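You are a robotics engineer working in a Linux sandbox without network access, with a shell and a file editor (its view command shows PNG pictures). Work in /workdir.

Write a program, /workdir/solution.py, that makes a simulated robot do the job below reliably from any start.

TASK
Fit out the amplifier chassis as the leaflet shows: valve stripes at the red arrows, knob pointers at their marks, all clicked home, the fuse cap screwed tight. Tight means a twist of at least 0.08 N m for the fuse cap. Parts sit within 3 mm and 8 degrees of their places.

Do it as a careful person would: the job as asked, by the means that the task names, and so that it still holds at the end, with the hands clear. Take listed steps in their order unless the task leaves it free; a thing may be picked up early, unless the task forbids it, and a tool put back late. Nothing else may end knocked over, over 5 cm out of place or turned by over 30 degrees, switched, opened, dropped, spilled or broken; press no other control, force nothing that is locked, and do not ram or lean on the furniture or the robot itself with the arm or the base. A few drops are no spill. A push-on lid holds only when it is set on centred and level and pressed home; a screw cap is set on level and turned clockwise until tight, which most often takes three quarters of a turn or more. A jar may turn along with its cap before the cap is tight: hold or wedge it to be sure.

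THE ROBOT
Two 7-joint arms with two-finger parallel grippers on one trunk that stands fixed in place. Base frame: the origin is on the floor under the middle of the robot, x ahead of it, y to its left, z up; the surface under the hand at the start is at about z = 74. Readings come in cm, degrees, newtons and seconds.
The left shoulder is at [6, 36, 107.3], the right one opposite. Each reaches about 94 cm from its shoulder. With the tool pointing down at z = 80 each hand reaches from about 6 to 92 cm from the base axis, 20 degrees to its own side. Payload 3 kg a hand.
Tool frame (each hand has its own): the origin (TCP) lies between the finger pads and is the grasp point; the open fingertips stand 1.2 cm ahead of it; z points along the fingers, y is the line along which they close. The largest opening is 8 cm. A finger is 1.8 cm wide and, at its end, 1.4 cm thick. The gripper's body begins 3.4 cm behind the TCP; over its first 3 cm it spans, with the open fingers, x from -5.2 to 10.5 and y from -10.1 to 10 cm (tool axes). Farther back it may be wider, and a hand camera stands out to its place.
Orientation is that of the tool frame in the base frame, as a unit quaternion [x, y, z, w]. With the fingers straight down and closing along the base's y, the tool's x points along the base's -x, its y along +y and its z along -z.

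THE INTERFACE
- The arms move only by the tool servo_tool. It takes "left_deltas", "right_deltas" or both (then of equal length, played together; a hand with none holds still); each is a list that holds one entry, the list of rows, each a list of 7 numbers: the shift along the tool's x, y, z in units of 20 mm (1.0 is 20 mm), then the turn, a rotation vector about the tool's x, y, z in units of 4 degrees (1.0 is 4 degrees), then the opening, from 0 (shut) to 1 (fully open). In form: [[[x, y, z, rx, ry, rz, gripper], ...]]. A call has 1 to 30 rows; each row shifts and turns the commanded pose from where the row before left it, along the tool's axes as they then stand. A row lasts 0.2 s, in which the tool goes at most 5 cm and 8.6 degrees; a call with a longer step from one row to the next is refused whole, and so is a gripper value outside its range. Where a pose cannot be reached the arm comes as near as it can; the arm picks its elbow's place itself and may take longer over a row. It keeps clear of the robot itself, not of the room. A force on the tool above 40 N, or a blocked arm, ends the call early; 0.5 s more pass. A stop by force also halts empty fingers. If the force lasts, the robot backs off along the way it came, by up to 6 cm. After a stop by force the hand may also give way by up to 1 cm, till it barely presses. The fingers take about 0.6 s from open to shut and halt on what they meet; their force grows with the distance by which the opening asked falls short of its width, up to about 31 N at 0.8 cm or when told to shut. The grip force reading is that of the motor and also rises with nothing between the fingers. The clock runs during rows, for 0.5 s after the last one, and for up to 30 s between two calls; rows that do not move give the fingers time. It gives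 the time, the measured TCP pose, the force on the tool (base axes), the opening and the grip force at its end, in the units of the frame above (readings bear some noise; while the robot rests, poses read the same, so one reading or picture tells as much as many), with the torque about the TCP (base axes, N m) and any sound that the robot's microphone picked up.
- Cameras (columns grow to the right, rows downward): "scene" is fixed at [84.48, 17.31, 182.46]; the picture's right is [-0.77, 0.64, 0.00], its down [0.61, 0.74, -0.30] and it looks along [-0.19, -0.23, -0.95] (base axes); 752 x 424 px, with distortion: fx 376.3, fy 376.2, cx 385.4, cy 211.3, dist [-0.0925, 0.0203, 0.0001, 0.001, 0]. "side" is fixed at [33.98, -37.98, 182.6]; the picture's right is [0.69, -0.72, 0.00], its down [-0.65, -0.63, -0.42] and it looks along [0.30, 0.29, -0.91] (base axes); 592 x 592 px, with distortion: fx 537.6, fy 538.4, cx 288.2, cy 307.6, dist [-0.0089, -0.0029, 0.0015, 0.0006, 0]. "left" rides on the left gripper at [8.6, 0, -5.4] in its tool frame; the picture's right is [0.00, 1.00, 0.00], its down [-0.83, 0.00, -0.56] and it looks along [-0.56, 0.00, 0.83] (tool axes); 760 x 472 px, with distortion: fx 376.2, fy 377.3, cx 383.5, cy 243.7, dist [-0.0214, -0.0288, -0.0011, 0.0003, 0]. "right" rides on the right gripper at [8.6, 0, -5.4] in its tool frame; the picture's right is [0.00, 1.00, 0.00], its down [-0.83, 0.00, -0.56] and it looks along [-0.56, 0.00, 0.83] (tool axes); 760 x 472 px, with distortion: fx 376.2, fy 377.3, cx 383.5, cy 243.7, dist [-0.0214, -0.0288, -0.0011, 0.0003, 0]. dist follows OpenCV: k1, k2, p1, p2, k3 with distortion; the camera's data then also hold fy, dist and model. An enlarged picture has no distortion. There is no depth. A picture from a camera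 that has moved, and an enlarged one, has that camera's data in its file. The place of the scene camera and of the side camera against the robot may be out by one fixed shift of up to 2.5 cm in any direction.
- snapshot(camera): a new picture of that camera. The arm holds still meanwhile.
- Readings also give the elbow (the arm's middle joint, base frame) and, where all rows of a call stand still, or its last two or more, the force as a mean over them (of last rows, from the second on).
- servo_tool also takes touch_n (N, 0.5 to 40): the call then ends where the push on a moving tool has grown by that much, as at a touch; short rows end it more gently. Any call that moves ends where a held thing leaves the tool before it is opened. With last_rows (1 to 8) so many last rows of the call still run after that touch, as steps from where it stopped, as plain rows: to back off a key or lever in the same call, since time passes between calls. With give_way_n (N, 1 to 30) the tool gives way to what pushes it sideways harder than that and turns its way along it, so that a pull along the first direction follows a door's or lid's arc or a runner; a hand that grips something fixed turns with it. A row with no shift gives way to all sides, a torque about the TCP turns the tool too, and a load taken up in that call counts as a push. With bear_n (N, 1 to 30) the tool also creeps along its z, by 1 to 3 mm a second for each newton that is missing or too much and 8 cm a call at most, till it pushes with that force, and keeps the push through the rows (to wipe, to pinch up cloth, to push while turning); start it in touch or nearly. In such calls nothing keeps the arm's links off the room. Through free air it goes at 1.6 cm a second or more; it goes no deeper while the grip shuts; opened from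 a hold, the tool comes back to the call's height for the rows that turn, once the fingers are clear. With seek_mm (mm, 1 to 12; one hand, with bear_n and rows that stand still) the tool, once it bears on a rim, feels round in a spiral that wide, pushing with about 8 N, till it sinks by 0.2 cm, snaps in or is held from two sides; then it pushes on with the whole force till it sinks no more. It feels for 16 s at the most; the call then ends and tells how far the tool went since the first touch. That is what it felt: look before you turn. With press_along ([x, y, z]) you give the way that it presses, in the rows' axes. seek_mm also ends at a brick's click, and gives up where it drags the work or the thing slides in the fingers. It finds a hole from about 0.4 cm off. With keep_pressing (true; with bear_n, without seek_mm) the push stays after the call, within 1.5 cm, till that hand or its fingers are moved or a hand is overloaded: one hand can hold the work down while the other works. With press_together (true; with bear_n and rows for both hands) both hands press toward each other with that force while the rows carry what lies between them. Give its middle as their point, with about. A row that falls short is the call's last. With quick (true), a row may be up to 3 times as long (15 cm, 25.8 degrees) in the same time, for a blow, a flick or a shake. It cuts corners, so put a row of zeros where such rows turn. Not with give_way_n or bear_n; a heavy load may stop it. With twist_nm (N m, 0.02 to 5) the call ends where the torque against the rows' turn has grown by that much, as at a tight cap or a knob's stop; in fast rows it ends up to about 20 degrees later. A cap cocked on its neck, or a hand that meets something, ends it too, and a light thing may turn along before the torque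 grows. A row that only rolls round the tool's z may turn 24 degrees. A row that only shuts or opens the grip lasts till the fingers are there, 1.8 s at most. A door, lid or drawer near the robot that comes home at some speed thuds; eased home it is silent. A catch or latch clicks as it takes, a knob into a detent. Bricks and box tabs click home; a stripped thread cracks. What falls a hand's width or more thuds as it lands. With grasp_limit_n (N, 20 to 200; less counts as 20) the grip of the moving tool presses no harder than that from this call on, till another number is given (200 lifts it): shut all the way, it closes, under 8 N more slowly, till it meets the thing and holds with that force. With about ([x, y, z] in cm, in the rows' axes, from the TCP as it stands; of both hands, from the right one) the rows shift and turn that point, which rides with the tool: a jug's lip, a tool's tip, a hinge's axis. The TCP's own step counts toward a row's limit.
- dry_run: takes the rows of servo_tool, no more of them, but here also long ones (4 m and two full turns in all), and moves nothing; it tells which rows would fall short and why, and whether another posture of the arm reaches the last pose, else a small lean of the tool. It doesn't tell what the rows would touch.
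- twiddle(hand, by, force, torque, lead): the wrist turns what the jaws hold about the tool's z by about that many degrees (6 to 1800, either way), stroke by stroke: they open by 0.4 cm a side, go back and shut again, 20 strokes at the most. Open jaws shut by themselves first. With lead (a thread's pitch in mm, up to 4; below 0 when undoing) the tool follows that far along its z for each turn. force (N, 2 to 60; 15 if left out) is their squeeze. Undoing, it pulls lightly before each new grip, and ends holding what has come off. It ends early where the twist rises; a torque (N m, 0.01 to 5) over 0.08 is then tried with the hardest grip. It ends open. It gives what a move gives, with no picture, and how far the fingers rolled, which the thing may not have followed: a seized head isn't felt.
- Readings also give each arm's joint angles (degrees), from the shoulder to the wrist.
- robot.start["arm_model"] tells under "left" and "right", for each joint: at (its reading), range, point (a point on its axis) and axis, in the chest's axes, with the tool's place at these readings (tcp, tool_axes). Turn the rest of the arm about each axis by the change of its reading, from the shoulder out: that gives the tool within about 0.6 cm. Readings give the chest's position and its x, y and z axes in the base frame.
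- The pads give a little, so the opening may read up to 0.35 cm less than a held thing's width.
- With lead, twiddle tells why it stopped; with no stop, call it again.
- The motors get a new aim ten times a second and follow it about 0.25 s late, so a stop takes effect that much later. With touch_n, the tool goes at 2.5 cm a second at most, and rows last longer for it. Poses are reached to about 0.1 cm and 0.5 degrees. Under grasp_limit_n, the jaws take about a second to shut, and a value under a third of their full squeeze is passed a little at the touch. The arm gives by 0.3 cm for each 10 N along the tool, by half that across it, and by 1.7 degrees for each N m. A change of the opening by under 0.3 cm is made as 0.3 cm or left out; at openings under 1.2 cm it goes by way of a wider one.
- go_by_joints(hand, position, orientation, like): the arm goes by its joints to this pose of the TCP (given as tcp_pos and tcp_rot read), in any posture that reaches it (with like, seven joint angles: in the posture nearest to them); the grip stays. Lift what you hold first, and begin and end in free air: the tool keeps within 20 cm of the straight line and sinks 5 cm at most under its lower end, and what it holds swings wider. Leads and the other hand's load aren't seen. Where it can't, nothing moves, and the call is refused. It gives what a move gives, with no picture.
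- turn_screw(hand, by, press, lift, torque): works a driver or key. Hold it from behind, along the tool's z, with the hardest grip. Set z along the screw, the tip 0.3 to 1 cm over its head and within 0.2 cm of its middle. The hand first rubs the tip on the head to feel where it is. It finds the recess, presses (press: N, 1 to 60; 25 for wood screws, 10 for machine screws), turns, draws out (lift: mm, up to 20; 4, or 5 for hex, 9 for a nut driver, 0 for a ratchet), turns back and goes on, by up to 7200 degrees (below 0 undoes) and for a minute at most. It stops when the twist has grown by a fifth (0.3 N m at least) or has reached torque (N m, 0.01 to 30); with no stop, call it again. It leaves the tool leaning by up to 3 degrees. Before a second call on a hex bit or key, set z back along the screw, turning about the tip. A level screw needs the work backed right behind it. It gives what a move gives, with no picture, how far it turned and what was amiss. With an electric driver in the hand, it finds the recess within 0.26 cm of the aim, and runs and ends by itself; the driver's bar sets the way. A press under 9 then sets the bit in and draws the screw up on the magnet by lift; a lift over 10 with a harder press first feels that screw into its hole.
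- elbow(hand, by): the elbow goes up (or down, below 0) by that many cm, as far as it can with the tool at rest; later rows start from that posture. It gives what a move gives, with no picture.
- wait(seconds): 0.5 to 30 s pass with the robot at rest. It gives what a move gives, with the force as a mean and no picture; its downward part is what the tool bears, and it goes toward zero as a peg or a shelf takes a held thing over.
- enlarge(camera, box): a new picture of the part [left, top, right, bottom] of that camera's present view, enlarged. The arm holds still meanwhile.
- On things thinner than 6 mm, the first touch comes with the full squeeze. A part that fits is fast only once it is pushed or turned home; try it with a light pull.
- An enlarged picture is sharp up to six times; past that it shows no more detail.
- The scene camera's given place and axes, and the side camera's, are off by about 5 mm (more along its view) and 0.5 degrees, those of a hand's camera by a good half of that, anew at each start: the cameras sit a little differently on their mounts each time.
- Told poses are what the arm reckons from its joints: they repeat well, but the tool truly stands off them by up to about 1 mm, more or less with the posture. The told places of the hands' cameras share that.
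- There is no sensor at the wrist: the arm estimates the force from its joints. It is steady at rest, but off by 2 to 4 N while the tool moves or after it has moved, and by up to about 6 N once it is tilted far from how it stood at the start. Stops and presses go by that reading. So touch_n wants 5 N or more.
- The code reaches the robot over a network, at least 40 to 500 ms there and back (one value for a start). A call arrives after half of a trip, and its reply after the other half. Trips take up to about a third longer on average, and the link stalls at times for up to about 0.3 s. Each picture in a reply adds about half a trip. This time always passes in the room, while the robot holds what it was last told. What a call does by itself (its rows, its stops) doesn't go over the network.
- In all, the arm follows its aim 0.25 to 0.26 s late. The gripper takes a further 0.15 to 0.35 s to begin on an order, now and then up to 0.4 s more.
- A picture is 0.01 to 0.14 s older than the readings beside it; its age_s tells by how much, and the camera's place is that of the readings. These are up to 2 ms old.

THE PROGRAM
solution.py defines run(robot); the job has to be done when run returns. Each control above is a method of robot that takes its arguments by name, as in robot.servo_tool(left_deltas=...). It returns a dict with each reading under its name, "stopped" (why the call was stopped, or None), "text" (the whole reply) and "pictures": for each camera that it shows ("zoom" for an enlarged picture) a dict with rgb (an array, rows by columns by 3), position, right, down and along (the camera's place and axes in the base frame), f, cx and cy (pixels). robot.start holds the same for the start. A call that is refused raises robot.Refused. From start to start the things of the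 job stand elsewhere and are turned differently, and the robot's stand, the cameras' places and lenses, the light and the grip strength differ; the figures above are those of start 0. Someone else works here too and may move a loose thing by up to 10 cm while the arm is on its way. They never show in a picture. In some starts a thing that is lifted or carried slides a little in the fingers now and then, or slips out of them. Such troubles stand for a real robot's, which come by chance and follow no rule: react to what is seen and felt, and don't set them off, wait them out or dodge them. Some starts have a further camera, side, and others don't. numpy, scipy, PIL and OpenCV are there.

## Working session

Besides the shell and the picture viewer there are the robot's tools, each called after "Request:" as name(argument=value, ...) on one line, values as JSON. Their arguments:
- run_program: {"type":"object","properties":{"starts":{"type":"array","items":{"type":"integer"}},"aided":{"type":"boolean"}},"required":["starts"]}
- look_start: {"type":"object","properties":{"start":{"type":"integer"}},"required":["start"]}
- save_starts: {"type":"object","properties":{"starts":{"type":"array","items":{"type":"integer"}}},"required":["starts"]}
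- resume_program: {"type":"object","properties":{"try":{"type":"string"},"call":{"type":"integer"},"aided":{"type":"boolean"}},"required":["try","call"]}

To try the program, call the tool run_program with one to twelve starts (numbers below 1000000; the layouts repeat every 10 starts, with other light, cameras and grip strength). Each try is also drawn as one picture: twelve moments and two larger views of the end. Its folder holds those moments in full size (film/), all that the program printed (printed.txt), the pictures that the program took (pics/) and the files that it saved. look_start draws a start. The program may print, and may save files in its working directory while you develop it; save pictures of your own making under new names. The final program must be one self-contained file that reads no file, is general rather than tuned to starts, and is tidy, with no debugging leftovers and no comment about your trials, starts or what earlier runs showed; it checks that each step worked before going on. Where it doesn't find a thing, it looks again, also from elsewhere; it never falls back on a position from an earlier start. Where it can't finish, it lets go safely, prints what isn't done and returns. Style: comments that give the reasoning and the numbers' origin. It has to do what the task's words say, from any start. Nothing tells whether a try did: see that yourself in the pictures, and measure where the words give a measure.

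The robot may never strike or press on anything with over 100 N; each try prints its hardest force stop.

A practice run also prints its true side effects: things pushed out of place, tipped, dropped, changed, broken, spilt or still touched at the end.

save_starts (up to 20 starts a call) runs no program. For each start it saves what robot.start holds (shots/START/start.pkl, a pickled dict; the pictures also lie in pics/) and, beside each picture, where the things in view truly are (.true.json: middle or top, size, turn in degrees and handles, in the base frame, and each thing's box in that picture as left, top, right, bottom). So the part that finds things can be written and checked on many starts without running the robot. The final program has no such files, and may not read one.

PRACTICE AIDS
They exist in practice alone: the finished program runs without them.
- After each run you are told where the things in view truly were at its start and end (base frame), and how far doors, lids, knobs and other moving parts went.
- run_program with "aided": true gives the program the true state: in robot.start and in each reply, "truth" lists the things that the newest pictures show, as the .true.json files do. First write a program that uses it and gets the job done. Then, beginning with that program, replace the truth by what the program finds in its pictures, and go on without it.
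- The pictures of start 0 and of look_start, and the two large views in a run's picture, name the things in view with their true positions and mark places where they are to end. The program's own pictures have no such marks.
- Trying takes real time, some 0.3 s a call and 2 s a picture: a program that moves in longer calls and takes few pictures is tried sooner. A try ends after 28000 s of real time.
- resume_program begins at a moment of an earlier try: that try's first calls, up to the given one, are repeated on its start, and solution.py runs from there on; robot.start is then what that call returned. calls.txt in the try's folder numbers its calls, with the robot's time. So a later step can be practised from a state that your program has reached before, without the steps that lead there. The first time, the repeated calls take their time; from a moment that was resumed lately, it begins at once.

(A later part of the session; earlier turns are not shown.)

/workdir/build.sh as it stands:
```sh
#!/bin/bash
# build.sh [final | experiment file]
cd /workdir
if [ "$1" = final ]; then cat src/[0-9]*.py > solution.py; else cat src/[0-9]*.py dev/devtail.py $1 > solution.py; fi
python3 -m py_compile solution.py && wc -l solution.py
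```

```bash
cd /workdir && export OMP_NUM_THREADS=1 && ./build.sh && (timeout 300 python3 dev/mc3.py 166 354 426 585 2>&1 | tail -12) ; (timeout 200 python3 dev/plan_t.py 9 2>&1 | tail -20); cat dev/w133.py; cat dev/mkresume.py; ls dev
```

```text
2278 solution.py
166 screening can ch [ 71.5 -11.1] at [ 12.7 -18.2] z 76.2 dir 37: shove 33 ok [2s]
354 screening can ch [ 71.5 -10.9] at [ 11.8 -19.8] z 76.2 dir 19: shove 29 ok [3s]
426 screening can ch [66.5 -1.1] at [ 11.8 -20.2] z 76.3 dir 27: shove 29 ok [3s]
585 small valve ch [ 66.5 -11. ] at [ 3.7 21.6] z 75.8 dir -81: shove 17 ok [5s]
start 9 output v: l7/8(2) | output v: l15/15(5) | rectifie: l8/8(11) r0/0(2) | small va: l0/0(2) | small va: l7/8(2) | small va: SHOVE[75.5  7.8 76.6][75.5 14.5 76.6] l15/15s(19)_ l0/10Es(43)_ l45/45(19) r8/8(2) | screenin: r0/0(3) | screenin: r0/0(3) | screenin: r0/0(32)_ l45/45(16) r7/8(2) | filter c: r45/45(17) r7/8(4) | filter c: r32/60s(28) r8/7(3) | fuse: r0/0(6) | fuse cap: r0/0(5) | red knob: r0/0(8) | blue kno: l15/15(17) l7/8s(6) | green kn: l7/8s(7) | yellow k: r0/0s(7) | white kn: l8/8s(17) 84
import sys; sys.argv=sys.argv[:1]
exec(open('/workdir/dev/replay.py').read())
bench,arms,views,Z=replay('043_start133',76.5,-1)
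bench.find_anew([v.copy() for v in views],place_of(bench.chassis)+[-4,0,0],(27,55)); describe(bench)
print(bench.chassis,[(h.width,place_of(p),bearing(p[:3,0])) for h,p in bench.holders])
b=bench
pickle.dump((b.chassis, [(p.kind.name, p.pose) for p in b.parts], b.ground, b.fixed, b.bare, [(HOLDERS.index(h), p) for h, p in b.holders], b.leaflet), open('/workdir/dev/world133.pkl', "wb"))
sv=[p for p in bench.parts if p.kind is SMALL_VALVE and p.tilt>45][0]
for ns in ([271,273],[276],[278,280],[282,283,285,288],[290],[294,296,298,300],[302,304],[322,325],[342,345],[816,818]):
    V=[mkview(pic(Z[n]),arms[0],75.8) for n in ns]
    G=shifted(sv.pose,np.outer(np.arange(-3.6,0.5,0.3),[0,1,0]))
    pose,sc=best_fit(V,SMALL_VALVE.shape,G,doubt((0.5,0.5,0.05),(1.5,1.5,10)),(0.35,0.25,0.15,0.12))
    print(ns,place_of(pose),bearing(axis_of(pose)),angle_between(axis_of(pose),UP),round(sc,2))
import zlib
st=(b.chassis,[(p.kind.name,p.pose,None,False,False) for p in b.parts],b.ground,b.fixed,b.bare,[(HOLDERS.index(h),p) for h,p in b.holders],b.leaflet,[(a.mount,a.white,8.0) for a in arms],[])
open('/workdir/dev/s133_93.z','wb').write(zlib.compress(pickle.dumps(st)))
"""mkresume.py START STATE.z experiment.py : an experiment file that restores the job's state first"""
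import sys,pickle,base64,zlib,numpy as np
s=pickle.load(open(f'/workdir/shots/{sys.argv[1]}/start.pkl','rb'))
s['pictures']={k:{**{a:b for a,b in v.items() if a!='rgb'},'rgb':np.zeros_like(v['rgb'])} for k,v in s['pictures'].items() if k in('left','right')}
blob=base64.b64encode(zlib.compress(pickle.dumps((s,open(sys.argv[2],'rb').read())))).decode()
open('/workdir/dev/x_resumed.py','w').write(f'''

def restore(robot):
    import base64, zlib
    start, state = pickle.loads(zlib.decompress(base64.b64decode("{blob}")))
    robot.start = start
    job = LAST['job'] = Job(robot)
    chassis, parts, ground, fixed, bare, holders, leaflet, arms, failures = pickle.loads(zlib.decompress(state))
    b = job.bench = Bench(chassis)
    kinds = {{s.kind.name: s.kind for s in SEATS}}
    b.parts = [Part(kinds[n], p, None if k is None else SEATS[k], f, m) for n, p, k, f, m in parts]
    b.ground, b.fixed, b.bare, b.holders, b.leaflet, b.failures = ground, fixed, bare, [(HOLDERS[k], p) for k, p in holders], leaflet, failures
    reply = robot.wait(seconds=0.5)
    for arm, (mount, white, aperture) in zip(job.arms, arms):
        arm.mount, arm.white, arm.aperture, arm.reply = mount, white, aperture, reply
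    return job
'''+open(sys.argv[3]).read())
arm0.py
base.py
brief.sh
cal0.py
cap_t.py
ch.pkl
ch2.pkl
ch3.pkl
collect.py
data.py
devtail.py
dist.py
endcheck.py
endmeasure.py
ends.py
env.py
exp_drag.py
exp_end.py
exp_tip.py
h1.py
h2.py
h3.py
held_t.py
inst.pkl
io_.py
log.sh
look.py
m_ch.py
m_ch2.py
m_ch3.py
m_f.py
m_p.py
mc.py
mc2.py
mc3.py
mc4.py
mc5.py
mcshow.py
meas.py
mkresume.py
mont.py
p133.py
p3.py
p4.py
plan_t.py
probes.py
prof.py
prof2.py
prof3.py
ptr.py
ptr2.py
regress.py
replay.py
runpics.py
s133_304.z
s133_93.z
show.py
sub.py
t.py
t2.py
t3.py
timeline.py
trials.sh
w133.py
world0.pkl
world1.pkl
world11.pkl
world133.pkl
world14.pkl
world17.pkl
world2.pkl
world3.pkl
world4.pkl
world5.pkl
world6.pkl
world7.pkl
world8.pkl
world9.pkl
wp.py
x_cap.py
x_drag.py
x_gap.py
x_nip.py
x_nip2.py
x_nip3.py
x_press.py
x_reach.py
x_resumed.py
x_snatch.py
x_vantage.py
```

```bash
cd /workdir && ./build.sh final && cp -r src keep/src_050 && cp solution.py keep/final_050.py && md5sum solution.py && python3 -m pyflakes solution.py 2>&1 | head
```

```text
2151 solution.py
f51568beedc2cced12a2b11056df6f9e  solution.py
python3.13: No module named pyflakes
```

Request:
run_program(starts=[139,133])

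```text
start 139: the program ran to its end; ended at 2911 s after 1005 calls; force stops 0; side effects: none; picture: runs/050_start139/film.png
truly, at the start (base frame, cm): amplifier chassis middle [71.5, -11.0, 80.1], turned -90.0 degrees; glass fuse middle [71.0, -50.0, 76.4], turned -90.0 degrees; small valve middle [71.0, 26.0, 78.1], turned -90.0 degrees; screening can middle [81.5, -34.0, 78.0], turned -90.0 degrees; small valve middle [71.0, 19.0, 78.1], turned -90.0 degrees; screening can middle [76.7, -38.3, 76.2], turned 93.0 degrees; small valve middle [75.3, 12.2, 75.8], turned 99.0 degrees; screening can middle [81.5, -48.0, 78.0], turned -90.0 degrees; output valve middle [80.0, 19.0, 79.7], turned -65.0 degrees; output valve middle [80.0, 12.0, 79.7], turned -110.0 degrees; rectifier valve middle [80.0, 26.0, 78.9], turned -55.0 degrees; filter capacitor middle [44.6, -33.3, 75.8], turned -23.0 degrees; filter capacitor middle [71.0, -45.8, 76.5], turned 18.0 degrees; red pointer knob middle [61.2, -44.6, 75.7], turned -114.0 degrees; blue pointer knob middle [53.6, 12.2, 74.9], turned -83.0 degrees; green pointer knob middle [59.0, 27.1, 75.7], turned 36.0 degrees
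truly, at the end (base frame, cm): amplifier chassis middle [71.5, -11.0, 80.1], turned -90.0 degrees; small valve middle [69.7, 1.6, 82.4], turned -1.0 degrees; screening can middle [69.7, -4.5, 82.7], turned 171.0 degrees; small valve middle [69.7, -4.5, 82.4], turned 39.0 degrees; screening can middle [69.7, -10.5, 82.7], turned -124.0 degrees; small valve middle [69.7, -10.4, 82.5], turned 55.0 degrees; screening can middle [69.7, 1.5, 82.7], turned -100.0 degrees; output valve middle [77.1, 1.6, 84.2], turned -90.0 degrees; output valve middle [77.0, -4.9, 84.3], turned -89.0 degrees; rectifier valve middle [77.0, -11.4, 83.5], turned -90.0 degrees; filter capacitor middle [69.6, -16.7, 82.3], turned 174.0 degrees; filter capacitor middle [69.7, -23.3, 82.3], turned 134.0 degrees; red pointer knob middle [64.2, 2.0, 80.6], turned -90.0 degrees; blue pointer knob middle [64.2, -3.3, 80.6], turned -89.0 degrees; green pointer knob middle [64.2, -8.6, 80.6], turned -90.0 degrees; yellow pointer knob middle [64.2, -13.9, 80.6], turned -90.0 degrees
Trouble: the small valve slipped out of the fingers.
Trouble: the fuse or something next to it is in the fingers' way.
Trouble: the blue knob slipped out of the fingers.
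Trouble: the blue knob slipped out of the fingers.
Trouble: the blue knob isn't where it was.

start 133: the program ran to its end; ended at 2735 s after 895 calls; force stops 0; side effects: none; picture: runs/050_start133/film.png
truly, at the start (base frame, cm): amplifier chassis middle [76.5, -1.0, 80.1], turned -90.0 degrees; glass fuse middle [76.0, -40.0, 76.4], turned -90.0 degrees; small valve middle [76.0, 36.0, 78.1], turned -90.0 degrees; screening can middle [80.9, -26.2, 76.2], turned -21.0 degrees; small valve middle [76.0, 29.0, 78.1], turned -90.0 degrees; screening can middle [86.5, -31.0, 78.0], turned -90.0 degrees; small valve middle [80.2, 24.5, 75.8], turned 89.0 degrees; screening can middle [86.5, -38.0, 78.0], turned -90.0 degrees; output valve middle [85.0, 29.0, 79.7], turned -65.0 degrees; output valve middle [89.8, 23.1, 76.3], turned -87.0 degrees; rectifier valve middle [85.0, 36.0, 78.9], turned -55.0 degrees; filter capacitor middle [73.3, -23.5, 76.5], turned 49.0 degrees; filter capacitor middle [67.4, -24.1, 76.5], turned -5.0 degrees; red pointer knob middle [68.9, -36.7, 75.7], turned 161.0 degrees; blue pointer knob middle [67.0, 22.0, 75.7], turned -115.0 degrees; green pointer knob middle [65.3, 39.3, 75.7], turned -107.0 degrees
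truly, at the end (base frame, cm): amplifier chassis middle [76.5, -1.0, 80.1], turned -90.0 degrees; glass fuse middle [68.9, -14.5, 81.0], turned -169.0 degrees; small valve middle [74.7, 11.5, 82.4], turned 170.0 degrees; screening can middle [74.7, -0.5, 82.7], turned 21.0 degrees; small valve middle [74.6, 5.5, 82.5], turned -110.0 degrees; screening can middle [74.7, 5.5, 82.7], turned -60.0 degrees; small valve middle [74.6, -0.5, 82.5], turned -91.0 degrees; screening can middle [74.7, 11.5, 82.7], turned -100.0 degrees; output valve middle [82.0, 11.5, 84.3], turned -91.0 degrees; output valve middle [82.0, 5.0, 84.3], turned -89.0 degrees; rectifier valve middle [82.0, -1.5, 83.5], turned -90.0 degrees; filter capacitor middle [74.6, -13.4, 82.3], turned -107.0 degrees; filter capacitor middle [74.6, -6.8, 82.3], turned 169.0 degrees; red pointer knob middle [69.2, 12.0, 80.6], turned -90.0 degrees; blue pointer knob middle [69.2, 6.7, 80.6], turned -90.0 degrees; green pointer knob middle [69.2, 1.4, 80.6], turned -90.0 degrees
```

```bash
cd /workdir && md5sum solution.py keep/final_050.py && export OMP_NUM_THREADS=1 && python3 dev/endcheck.py 050_start139:71.5:-11 050_start133:76.5:-1 2>&1 | tail; python3 dev/endmeasure.py 050_start139:71.5:-11 050_start133:76.5:-1 2>&1 | tail -20; grep -c twiddle runs/050_start13*/calls.txt; cat runs/050_start13*/printed.txt; cat dev/endcheck.py dev/endmeasure.py
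```

```text
f51568beedc2cced12a2b11056df6f9e  solution.py
f51568beedc2cced12a2b11056df6f9e  keep/final_050.py
050_start139
   fuse cap: 
   red knob: 
   blue knob: dz -0.07 +1deg (0.96); dz -0.05 +1deg (0.97)
   green knob: dz +0.05 +0deg (0.97); dz +0.31 +0deg (0.96)
   yellow knob: dz -0.07 +1deg (0.98); dz -0.24 +0deg (0.98)
   white knob: dz -0.05 +0deg (0.89); dz -0.06 +0deg (0.97)
050_start133
   fuse cap: dz +0.32 (0.47)
   red knob: dz -0.14 +0deg (0.98)
   blue knob: dz -0.10 +0deg (0.93); dz -0.07 -0deg (0.95)
   green knob: dz -0.03 -0deg (0.96); dz -0.10 +0deg (0.97)
   yellow knob: dz -0.08 +0deg (0.98); dz -0.05 -0deg (0.97)
   white knob: dz -0.11 -0deg (0.78); dz -0.12 +0deg (0.95)
runs/050_start133/calls.txt:17
runs/050_start139/calls.txt:18
Trouble: the small valve slipped out of the fingers.
Trouble: the fuse or something next to it is in the fingers' way.
Trouble: the blue knob slipped out of the fingers.
Trouble: the blue knob slipped out of the fingers.
Trouble: the blue knob isn't where it was.
"""endcheck.py run:x:y ... : top views of the yellow and white knob, and the cap, from the last pictures of each run"""
import sys, glob, json, cv2, numpy as np
rows=[]
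for a in sys.argv[1:]:
    run,x,y=a.split(':'); x=float(x); y=float(y)
    fs=sorted(glob.glob(f'/workdir/runs/{run}/pics/*_zoom.json'), key=lambda f:int(f.split('/')[-1].split('_')[0]))[-34:]
    cams=[json.load(open(f)) for f in fs]
    tiles=[]; note=[]
    for name,dy,dx,z,half,n in (('yellow',-2.9,-7.3,81.5,2.2,2),('white',-8.2,-7.3,81.5,2.2,2),('cap',-13.5,-7.6,82.0,3.2,2)):
        P=np.array([x+dx,y+dy,z]); cand=[]
        for f,c in zip(fs,cams):
            R=np.array([c['right'],c['down'],c['along']]); l=R@(P-np.array(c['position'])); u=np.array([c['cx'],c['cy']])+c['f']*l[:2]/l[2]
            if l[2]>0 and 50<u[0]<710 and 50<u[1]<420: cand.append((c['f']/l[2]*(np.hypot(*(u-[380,236]))<90 and 2 or 1),f,c))
        for _,f,c in sorted(cand,key=lambda t:-t[0])[:n]:
            im=cv2.imread(f[:-4]+'png'); R=np.array([c['right'],c['down'],c['along']])
            g=np.linspace(half,-half,220); X,Y=np.meshgrid(g,g,indexing='ij')
            l=(np.stack([P[0]+X,P[1]+Y,0*X+z],-1)-np.array(c['position']))@R.T
            t=cv2.remap(im,(c['cx']-.5+c['f']*l[...,0]/l[...,2]).astype('f4'),(c['cy']-.5+c['f']*l[...,1]/l[...,2]).astype('f4'),cv2.INTER_CUBIC)
            t=(255*(t/255.)**0.7).astype('u1')
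            if name!='cap':
                for d in (-8,8):
                    e=np.array([np.sin(np.radians(d)),-np.cos(np.radians(d))]); cv2.line(t,tuple((110+75*e).astype(int)),tuple((110+105*e).astype(int)),(255,0,255),1,cv2.LINE_AA)
            cv2.putText(t,f"{run[9:]} {name} {f.split('/')[-1].split('_')[0]}",(3,214),0,0.45,(0,255,0),1,cv2.LINE_AA); tiles.append(t)
        while len(tiles)%2: tiles.append(np.zeros((220,220,3),'u1'))
    while len(tiles)<6: tiles.append(np.zeros((220,220,3),'u1'))
    rows.append(np.hstack(tiles))
cv2.imwrite('/workdir/pics/end.png',np.vstack(rows))
"""endmeasure.py run:x0:y0:x1:y1 ... : knobs' and cap's poses from the last pictures, with cameras calibrated on the true chassis"""
exec(open('/workdir/dev/runpics.py').read())
for a in sys.argv[1:]:
    run,*xy=a.split(':'); xy=list(map(float,xy)); xy=xy*(2 if len(xy)==2 else 1)
    Z=zooms(run); ns=sorted(Z)
    arms={s:FakeArm(s) for s in ('left','right')}
    for x in arms.values(): x.mount=np.eye(4); x.white=np.ones(3); x.load=None
    lens=frame(np.transpose([[0,1,0],[-0.83,0,-0.56],[-0.56,0,0.83]]),[8.6,0,-5.4])
    def view(n,target,side):
        p=pic(Z[n]); told=frame(np.transpose([p[k] for k in ('right','down','along')]),p['position'])
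        arms[side].tool=told@np.linalg.inv(lens); return View(p,arms[side],np.asarray(target,float))
    ch0=frame(place=[xy[0],xy[1],79.3]); ch=frame(place=[xy[2],xy[3],79.3])
    out=[]
    for seat in SEATS[12:]:
        pose=seat.pose(ch); P=place_of(pose); V=[]
        for n in ns[-26:] if seat.kind is not FUSE_CAP else ns[-14:]:
            v=view(n,P,'left'); u=v.project(P[None])[0]
            if (np.hypot(*(u-[380,236]))<70) if seat.kind is not FUSE_CAP else (60<u[0]<700 and 60<u[1]<410): V.append(v)
        res=[]
        for v in V:   # each picture on its own: the part against the chassis' rings around it
            w=v.copy()
            for s in SEATS: w.hide(s.kind.hull(s.pose(ch)))
            wire=CHASSIS.wire[w.shows(carry(ch,CHASSIS.wire[:,:3]))&(CHASSIS.wire[:,2]<0.2)]
            if len(wire)<20: continue
            mid=wire[:,:3].mean(0); starts=shifted(ch@frame(place=mid),grid(*[np.linspace(-0.75,0.75,9)]*2,[0.0]))
            c,sc=best_fit([w],Flat([wire-[*mid,0,0,0]]),starts,doubt((0.3,0.3,0.01),(0.002,0.002,0.5)),(0.2,0.15,0.12,0.1),0.08); c=c@frame(place=-mid)
            g=shifted(seat.pose(c),np.outer(np.linspace(-0.6,1.4,11),UP))
            q,s2=best_fit([v],seat.kind.shape,g,doubt((0.02,0.02,0.5),0.3),(0.2,0.12,0.08),0.08)
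            e=np.linalg.inv(seat.pose(c))@q
            sk=pointer_skew(v,seat.kind,q) if seat.kind.mark else None
            if sc>0.5: res.append(f'dz {e[2,3]:+.2f}'+(f' {sk+bearing(e[:3,0]):+.0f}deg' if sk is not None else '')+f' ({s2:.2f})')
        out.append(f'   {seat.kind.name}: '+'; '.join(res))
    print(run); print('\n'.join(out))
```

View /workdir/pics/end.png

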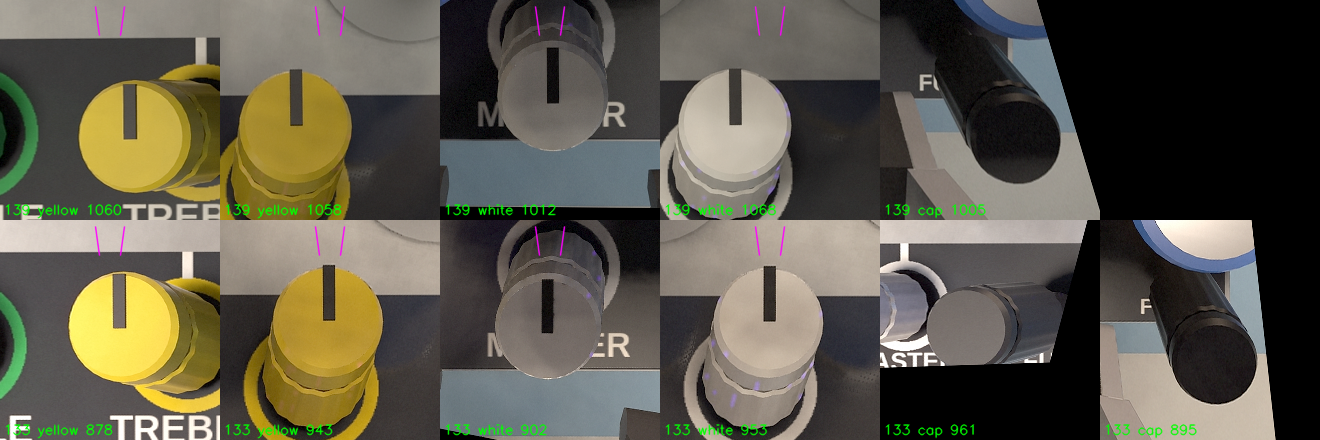

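Request:
run_program(starts=[140,141,142,143,144])

```text
start 140: the program ran to its end; ended at 2177 s after 788 calls; force stops 0; side effects: none; picture: runs/051_start140/film.png
truly, at the start (base frame, cm): amplifier chassis middle [66.5, -1.0, 80.1], turned -90.0 degrees; glass fuse middle [66.0, -40.0, 76.4], turned -90.0 degrees; small valve middle [66.0, 36.0, 78.1], turned -90.0 degrees; screening can middle [71.1, -24.3, 76.2], turned 157.0 degrees; small valve middle [66.0, 29.0, 78.1], turned -90.0 degrees; screening can middle [76.5, -31.0, 78.0], turned -90.0 degrees; small valve middle [70.2, 23.6, 75.8], turned 166.0 degrees; screening can middle [78.9, -23.8, 76.2], turned 80.0 degrees; output valve middle [75.0, 29.0, 79.7], turned -65.0 degrees; output valve middle [79.9, 22.2, 76.3], turned -140.0 degrees; rectifier valve middle [75.0, 36.0, 78.9], turned -55.0 degrees; filter capacitor middle [66.5, -24.5, 77.7], turned -90.0 degrees; filter capacitor middle [40.0, -26.4, 75.8], turned 17.0 degrees; red pointer knob middle [53.6, -35.0, 75.7], turned -40.0 degrees; blue pointer knob middle [51.7, 22.4, 75.7], turned 109.0 degrees; green pointer knob middle [53.7, 38.5, 75.7], turned 49.0 degrees
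truly, at the end (base frame, cm): amplifier chassis middle [66.5, -1.0, 80.1], turned -90.0 degrees; glass fuse middle [58.9, -14.5, 81.0], turned -119.0 degrees; small valve middle [64.7, 11.5, 82.4], turned -90.0 degrees; screening can middle [64.7, -0.5, 82.7], turned 128.0 degrees; small valve middle [64.7, 5.5, 82.5], turned -170.0 degrees; screening can middle [64.7, 11.5, 82.7], turned -90.0 degrees; small valve middle [64.7, -0.5, 82.4], turned -49.0 degrees; screening can middle [64.7, 5.5, 82.7], turned 167.0 degrees; output valve middle [72.1, 11.5, 84.3], turned -90.0 degrees; output valve middle [72.0, 5.0, 84.3], turned -90.0 degrees; rectifier valve middle [72.0, -1.5, 83.5], turned -90.0 degrees; filter capacitor middle [64.6, -6.8, 82.3], turned -170.0 degrees; filter capacitor middle [64.6, -13.3, 82.3], turned 57.0 degrees; red pointer knob middle [59.2, 12.0, 80.6], turned -90.0 degrees; blue pointer knob middle [59.2, 6.7, 80.6], turned -90.0 degrees; green pointer knob middle [59.2, 1.4, 80.6], turned -90.0 degrees

start 141: the program ran to its end; ended at 2418 s after 874 calls; force stops 0; side effects: none; picture: runs/051_start141/film.png
truly, at the start (base frame, cm): amplifier chassis middle [66.5, -11.0, 80.1], turned -90.0 degrees; glass fuse middle [66.0, -50.0, 76.4], turned -90.0 degrees; small valve middle [66.0, 26.0, 78.1], turned -90.0 degrees; screening can middle [80.2, -33.0, 76.2], turned 49.0 degrees; small valve middle [66.0, 19.0, 78.1], turned -90.0 degrees; screening can middle [74.3, -39.2, 76.2], turned -29.0 degrees; small valve middle [62.8, 8.8, 76.8], turned 30.0 degrees; screening can middle [76.5, -48.0, 78.0], turned -90.0 degrees; output valve middle [75.0, 19.0, 79.7], turned -65.0 degrees; output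 valve middle [66.7, 13.8, 77.5], turned 85.0 degrees; rectifier valve middle [75.0, 26.0, 78.9], turned -55.0 degrees; filter capacitor middle [52.2, -33.2, 76.5], turned 101.0 degrees; filter capacitor middle [65.3, -37.2, 76.6], turned 27.0 degrees; red pointer knob middle [47.0, -40.4, 74.9], turned 179.0 degrees; blue pointer knob middle [51.6, 12.9, 75.7], turned 89.0 degrees; green pointer knob middle [50.7, 28.6, 75.7], turned -120.0 degrees
truly, at the end (base frame, cm): amplifier chassis middle [66.4, -11.0, 80.1], turned -90.0 degrees; small valve middle [64.6, -4.4, 82.5], turned 110.0 degrees; screening can middle [64.6, -10.5, 82.7], turned -33.0 degrees; small valve middle [64.6, 1.6, 82.5], turned -120.0 degrees; screening can middle [64.7, -4.5, 82.7], turned 129.0 degrees; small valve middle [64.6, -10.4, 82.5], turned 89.0 degrees; screening can middle [64.7, 1.5, 82.7], turned -172.0 degrees; output valve middle [72.0, 1.5, 84.2], turned -90.0 degrees; output valve middle [72.0, -4.9, 84.3], turned -90.0 degrees; rectifier valve middle [72.0, -11.4, 83.5], turned -92.0 degrees; filter capacitor middle [64.6, -23.4, 82.3], turned 111.0 degrees; filter capacitor middle [64.6, -16.8, 82.3], turned 159.0 degrees; red pointer knob middle [59.2, 2.0, 80.6], turned -89.0 degrees; blue pointer knob middle [59.2, -3.3, 80.6], turned -90.0 degrees; green pointer knob middle [59.1, -8.6, 80.6], turned -90.0 degrees; yellow pointer knob middle [59.1, -13.9, 80.6], turned -90.0 degrees
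Trouble: the fuse cap slipped out of the fingers.
Trouble: the yellow knob has turned so far in the fingers that the hand has no room.

start 142: the program ran to its end; ended at 2516 s after 866 calls; force stops 0; side effects: none; picture: runs/051_start142/film.png
truly, at the start (base frame, cm): amplifier chassis middle [71.5, -1.0, 80.1], turned -90.0 degrees; glass fuse middle [71.0, -40.0, 76.4], turned -90.0 degrees; small valve middle [71.0, 36.0, 78.1], turned -90.0 degrees; screening can middle [75.6, -28.9, 76.2], turned 172.0 degrees; small valve middle [71.0, 29.0, 78.1], turned -90.0 degrees; screening can middle [85.4, -28.3, 76.2], turned 10.0 degrees; small valve middle [62.7, 24.9, 75.8], turned 131.0 degrees; screening can middle [81.5, -38.0, 78.0], turned -90.0 degrees; output valve middle [80.0, 29.0, 79.7], turned -65.0 degrees; output valve middle [71.8, 21.6, 77.5], turned 107.0 degrees; rectifier valve middle [80.0, 36.0, 78.9], turned -55.0 degrees; filter capacitor middle [52.3, -21.1, 75.7], turned 121.0 degrees; filter capacitor middle [66.6, -21.2, 76.6], turned 93.0 degrees; red pointer knob middle [53.3, -33.5, 75.1], turned 96.0 degrees; blue pointer knob middle [56.3, 19.8, 75.7], turned 50.0 degrees; green pointer knob middle [60.7, 33.8, 75.7], turned 27.0 degrees
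truly, at the end (base frame, cm): amplifier chassis middle [71.5, -1.0, 80.1], turned -90.0 degrees; glass fuse middle [63.9, -14.5, 81.0], turned -131.0 degrees; small valve middle [69.7, 11.5, 82.4], turned -91.0 degrees; screening can middle [69.7, 5.5, 82.7], turned -53.0 degrees; small valve middle [69.7, 5.5, 82.5], turned -140.0 degrees; screening can middle [69.7, -0.5, 82.7], turned 161.0 degrees; small valve middle [69.7, -0.5, 82.5], turned -127.0 degrees; screening can middle [69.7, 11.5, 82.7], turned -73.0 degrees; output valve middle [77.0, 11.5, 84.3], turned -90.0 degrees; output valve middle [77.0, 5.0, 84.3], turned -91.0 degrees; rectifier valve middle [77.0, -1.5, 83.5], turned -90.0 degrees; filter capacitor middle [69.7, -6.8, 82.3], turned -125.0 degrees; filter capacitor middle [69.6, -13.4, 82.3], turned -7.0 degrees; red pointer knob middle [64.2, 12.0, 80.6], turned -91.0 degrees; blue pointer knob middle [64.2, 6.7, 80.6], turned -90.0 degrees; green pointer knob middle [64.2, 1.4, 80.6], turned -90.0 degrees
Trouble: the green knob isn't where it was.

start 143: the program ran to its end; ended at 2514 s after 980 calls; force stops 0; side effects: none; picture: runs/051_start143/film.png
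truly, at the start (base frame, cm): amplifier chassis middle [76.5, -1.0, 80.1], turned -90.0 degrees; glass fuse middle [76.0, -40.0, 76.4], turned -90.0 degrees; small valve middle [76.0, 36.0, 78.1], turned -90.0 degrees; screening can middle [80.9, -26.2, 76.2], turned -21.0 degrees; small valve middle [76.0, 29.0, 78.1], turned -90.0 degrees; screening can middle [86.5, -31.0, 78.0], turned -90.0 degrees; small valve middle [80.2, 24.5, 75.8], turned 89.0 degrees; screening can middle [86.5, -38.0, 78.0], turned -90.0 degrees; output valve middle [85.0, 29.0, 79.7], turned -65.0 degrees; output valve middle [89.8, 23.1, 76.3], turned -87.0 degrees; rectifier valve middle [85.0, 36.0, 78.9], turned -55.0 degrees; filter capacitor middle [73.3, -23.5, 76.5], turned 49.0 degrees; filter capacitor middle [67.4, -24.1, 76.5], turned -5.0 degrees; red pointer knob middle [68.9, -36.7, 75.7], turned 161.0 degrees; blue pointer knob middle [67.0, 22.0, 75.7], turned -115.0 degrees; green pointer knob middle [65.3, 39.3, 75.7], turned -107.0 degrees
truly, at the end (base frame, cm): amplifier chassis middle [76.5, -1.0, 80.1], turned -90.0 degrees; glass fuse middle [68.9, -14.6, 81.0], turned -92.0 degrees; small valve middle [74.6, 5.4, 82.5], turned 161.0 degrees; screening can middle [74.7, -0.5, 82.7], turned -19.0 degrees; small valve middle [74.6, 11.5, 82.4], turned -91.0 degrees; screening can middle [74.6, 5.5, 82.7], turned -59.0 degrees; small valve middle [74.6, -0.5, 82.4], turned -74.0 degrees; screening can middle [74.6, 11.5, 82.7], turned -100.0 degrees; output valve middle [82.0, 11.5, 84.3], turned -90.0 degrees; output valve middle [82.0, 5.0, 84.3], turned -90.0 degrees; rectifier valve middle [82.0, -1.5, 83.5], turned -90.0 degrees; filter capacitor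 middle [74.6, -6.9, 82.3], turned -49.0 degrees; filter capacitor middle [74.6, -13.4, 82.3], turned -171.0 degrees; red pointer knob middle [69.1, 12.0, 80.6], turned -90.0 degrees; blue pointer knob middle [69.1, 6.7, 80.6], turned -87.0 degrees; green pointer knob middle [69.2, 1.4, 80.6], turned -90.0 degrees
Trouble: the filter capacitor slipped out of the fingers.
Trouble: no filter capacitor is to be seen.
Trouble: no filter capacitor is to be seen.
Trouble: the red knob slipped out of the fingers.

start 144: the program ran to its end; ended at 2095 s after 802 calls; force stops 0; side effects: none; picture: runs/051_start144/film.png
truly, at the start (base frame, cm): amplifier chassis middle [76.5, -11.0, 80.1], turned -90.0 degrees; glass fuse middle [76.0, -50.0, 76.4], turned -90.0 degrees; small valve middle [76.0, 26.0, 78.1], turned -90.0 degrees; screening can middle [87.6, -36.7, 76.2], turned -55.0 degrees; small valve middle [76.0, 19.0, 78.1], turned -90.0 degrees; screening can middle [82.8, -37.3, 76.2], turned -9.0 degrees; small valve middle [76.0, 12.0, 78.1], turned -90.0 degrees; screening can middle [86.5, -48.0, 78.0], turned -90.0 degrees; output valve middle [85.0, 19.0, 79.7], turned -65.0 degrees; output valve middle [85.0, 12.0, 79.7], turned -110.0 degrees; rectifier valve middle [85.0, 26.0, 78.9], turned -55.0 degrees; filter capacitor middle [73.7, -35.6, 76.6], turned 57.0 degrees; filter capacitor middle [76.5, -42.0, 77.7], turned -90.0 degrees; red pointer knob middle [61.1, -44.8, 75.7], turned 143.0 degrees; blue pointer knob middle [53.0, 13.7, 74.9], turned 166.0 degrees; green pointer knob middle [59.5, 26.2, 75.3], turned 151.0 degrees
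truly, at the end (base frame, cm): amplifier chassis middle [76.5, -11.0, 80.1], turned -90.0 degrees; glass fuse middle [68.9, -24.6, 81.0], turned -130.0 degrees; small valve middle [74.7, -4.5, 82.4], turned -170.0 degrees; screening can middle [74.7, -10.5, 82.7], turned 123.0 degrees; small valve middle [74.6, 1.5, 82.5], turned 180.0 degrees; screening can middle [74.7, -4.5, 82.7], turned -116.0 degrees; small valve middle [74.7, -10.5, 82.5], turned 21.0 degrees; screening can middle [74.7, 1.5, 82.7], turned -109.0 degrees; output valve middle [82.0, 1.5, 84.3], turned -91.0 degrees; output valve middle [82.1, -5.0, 84.2], turned -92.0 degrees; rectifier valve middle [82.0, -11.5, 83.5], turned -91.0 degrees; filter capacitor middle [74.6, -23.4, 82.3], turned 164.0 degrees; filter capacitor middle [74.6, -16.8, 82.3], turned 160.0 degrees; red pointer knob middle [69.2, 2.0, 80.6], turned -90.0 degrees; blue pointer knob middle [69.2, -3.3, 80.6], turned -90.0 degrees; green pointer knob middle [69.2, -8.6, 80.6], turned -90.0 degrees
Trouble: the fuse cap isn't where it was.
```

```bash
cd /workdir && ls runs | tail -6
```

```text
050_start139
051_start140
051_start141
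051_start142
051_start143
051_start144
```

```bash
cd /workdir && export OMP_NUM_THREADS=1 && A="051_start140:66.5:-1 051_start141:66.4:-11 051_start142:71.5:-1 051_start143:76.5:-1 051_start144:76.5:-11" && python3 dev/endcheck.py $A 2>&1 | tail; python3 dev/endmeasure.py $A 2>&1 | tail -40; grep -c twiddle runs/051_start14*/calls.txt; grep -c "Not done" runs/051_start14*/printed.txt
```

```text
051_start140
   fuse cap: 
   red knob: 
   blue knob: dz +0.06 -0deg (0.96); dz -0.04 -0deg (0.95)
   green knob: dz -0.06 +0deg (0.97); dz -0.08 -0deg (0.97)
   yellow knob: dz -0.06 -0deg (0.99); dz -0.08 -0deg (0.96)
   white knob: dz -0.05 +0deg (0.92); dz +0.09 -0deg (0.90)
051_start141
   fuse cap: 
   red knob: 
   blue knob: dz -0.06 -0deg (0.90); dz +0.04 -0deg (0.83)
   green knob: dz +0.03 -1deg (0.86); dz -0.00 -0deg (0.93)
   yellow knob: dz +0.04 -0deg (0.87); dz -0.01 +0deg (0.93)
   white knob: dz +0.05 -1deg (0.81); dz -0.05 -1deg (0.82)
051_start142
   fuse cap: dz +0.06 (0.62)
   red knob: 
   blue knob: dz +0.16 -1deg (0.87); dz +0.08 -0deg (0.97)
   green knob: dz +0.09 +0deg (0.98); dz +0.10 +0deg (0.99)
   yellow knob: dz -0.06 +0deg (0.96); dz +0.06 +0deg (0.97)
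   white knob: dz -0.09 +0deg (0.89); dz -0.09 +1deg (0.88)
051_start143
   fuse cap: 
   red knob: dz +0.07 +0deg (0.93); dz -0.03 -0deg (0.93)
   blue knob: dz +0.05 +3deg (0.87); dz +0.06 +3deg (0.92)
   green knob: dz +0.07 +0deg (0.94); dz +0.03 -0deg (0.92)
   yellow knob: dz +0.05 +0deg (0.92); dz -0.07 +1deg (0.97)
   white knob: dz -0.03 +0deg (0.77); dz -0.17 +1deg (0.90)
051_start144
   fuse cap: 
   red knob: dz +0.04 -0deg (0.89)
   blue knob: dz -0.09 -0deg (0.93); dz -0.06 -0deg (0.88)
   green knob: dz -0.08 -0deg (0.92); dz -0.00 -0deg (0.89)
   yellow knob: dz -0.07 -0deg (0.94); dz -0.13 -1deg (0.95)
   white knob: dz +0.02 +0deg (0.88); dz -0.24 -0deg (0.94)
runs/051_start140/calls.txt:17
runs/051_start141/calls.txt:18
runs/051_start142/calls.txt:17
runs/051_start143/calls.txt:18
runs/051_start144/calls.txt:18
runs/051_start140/printed.txt:0
runs/051_start141/printed.txt:0
runs/051_start142/printed.txt:0
runs/051_start143/printed.txt:0
runs/051_start144/printed.txt:0
```

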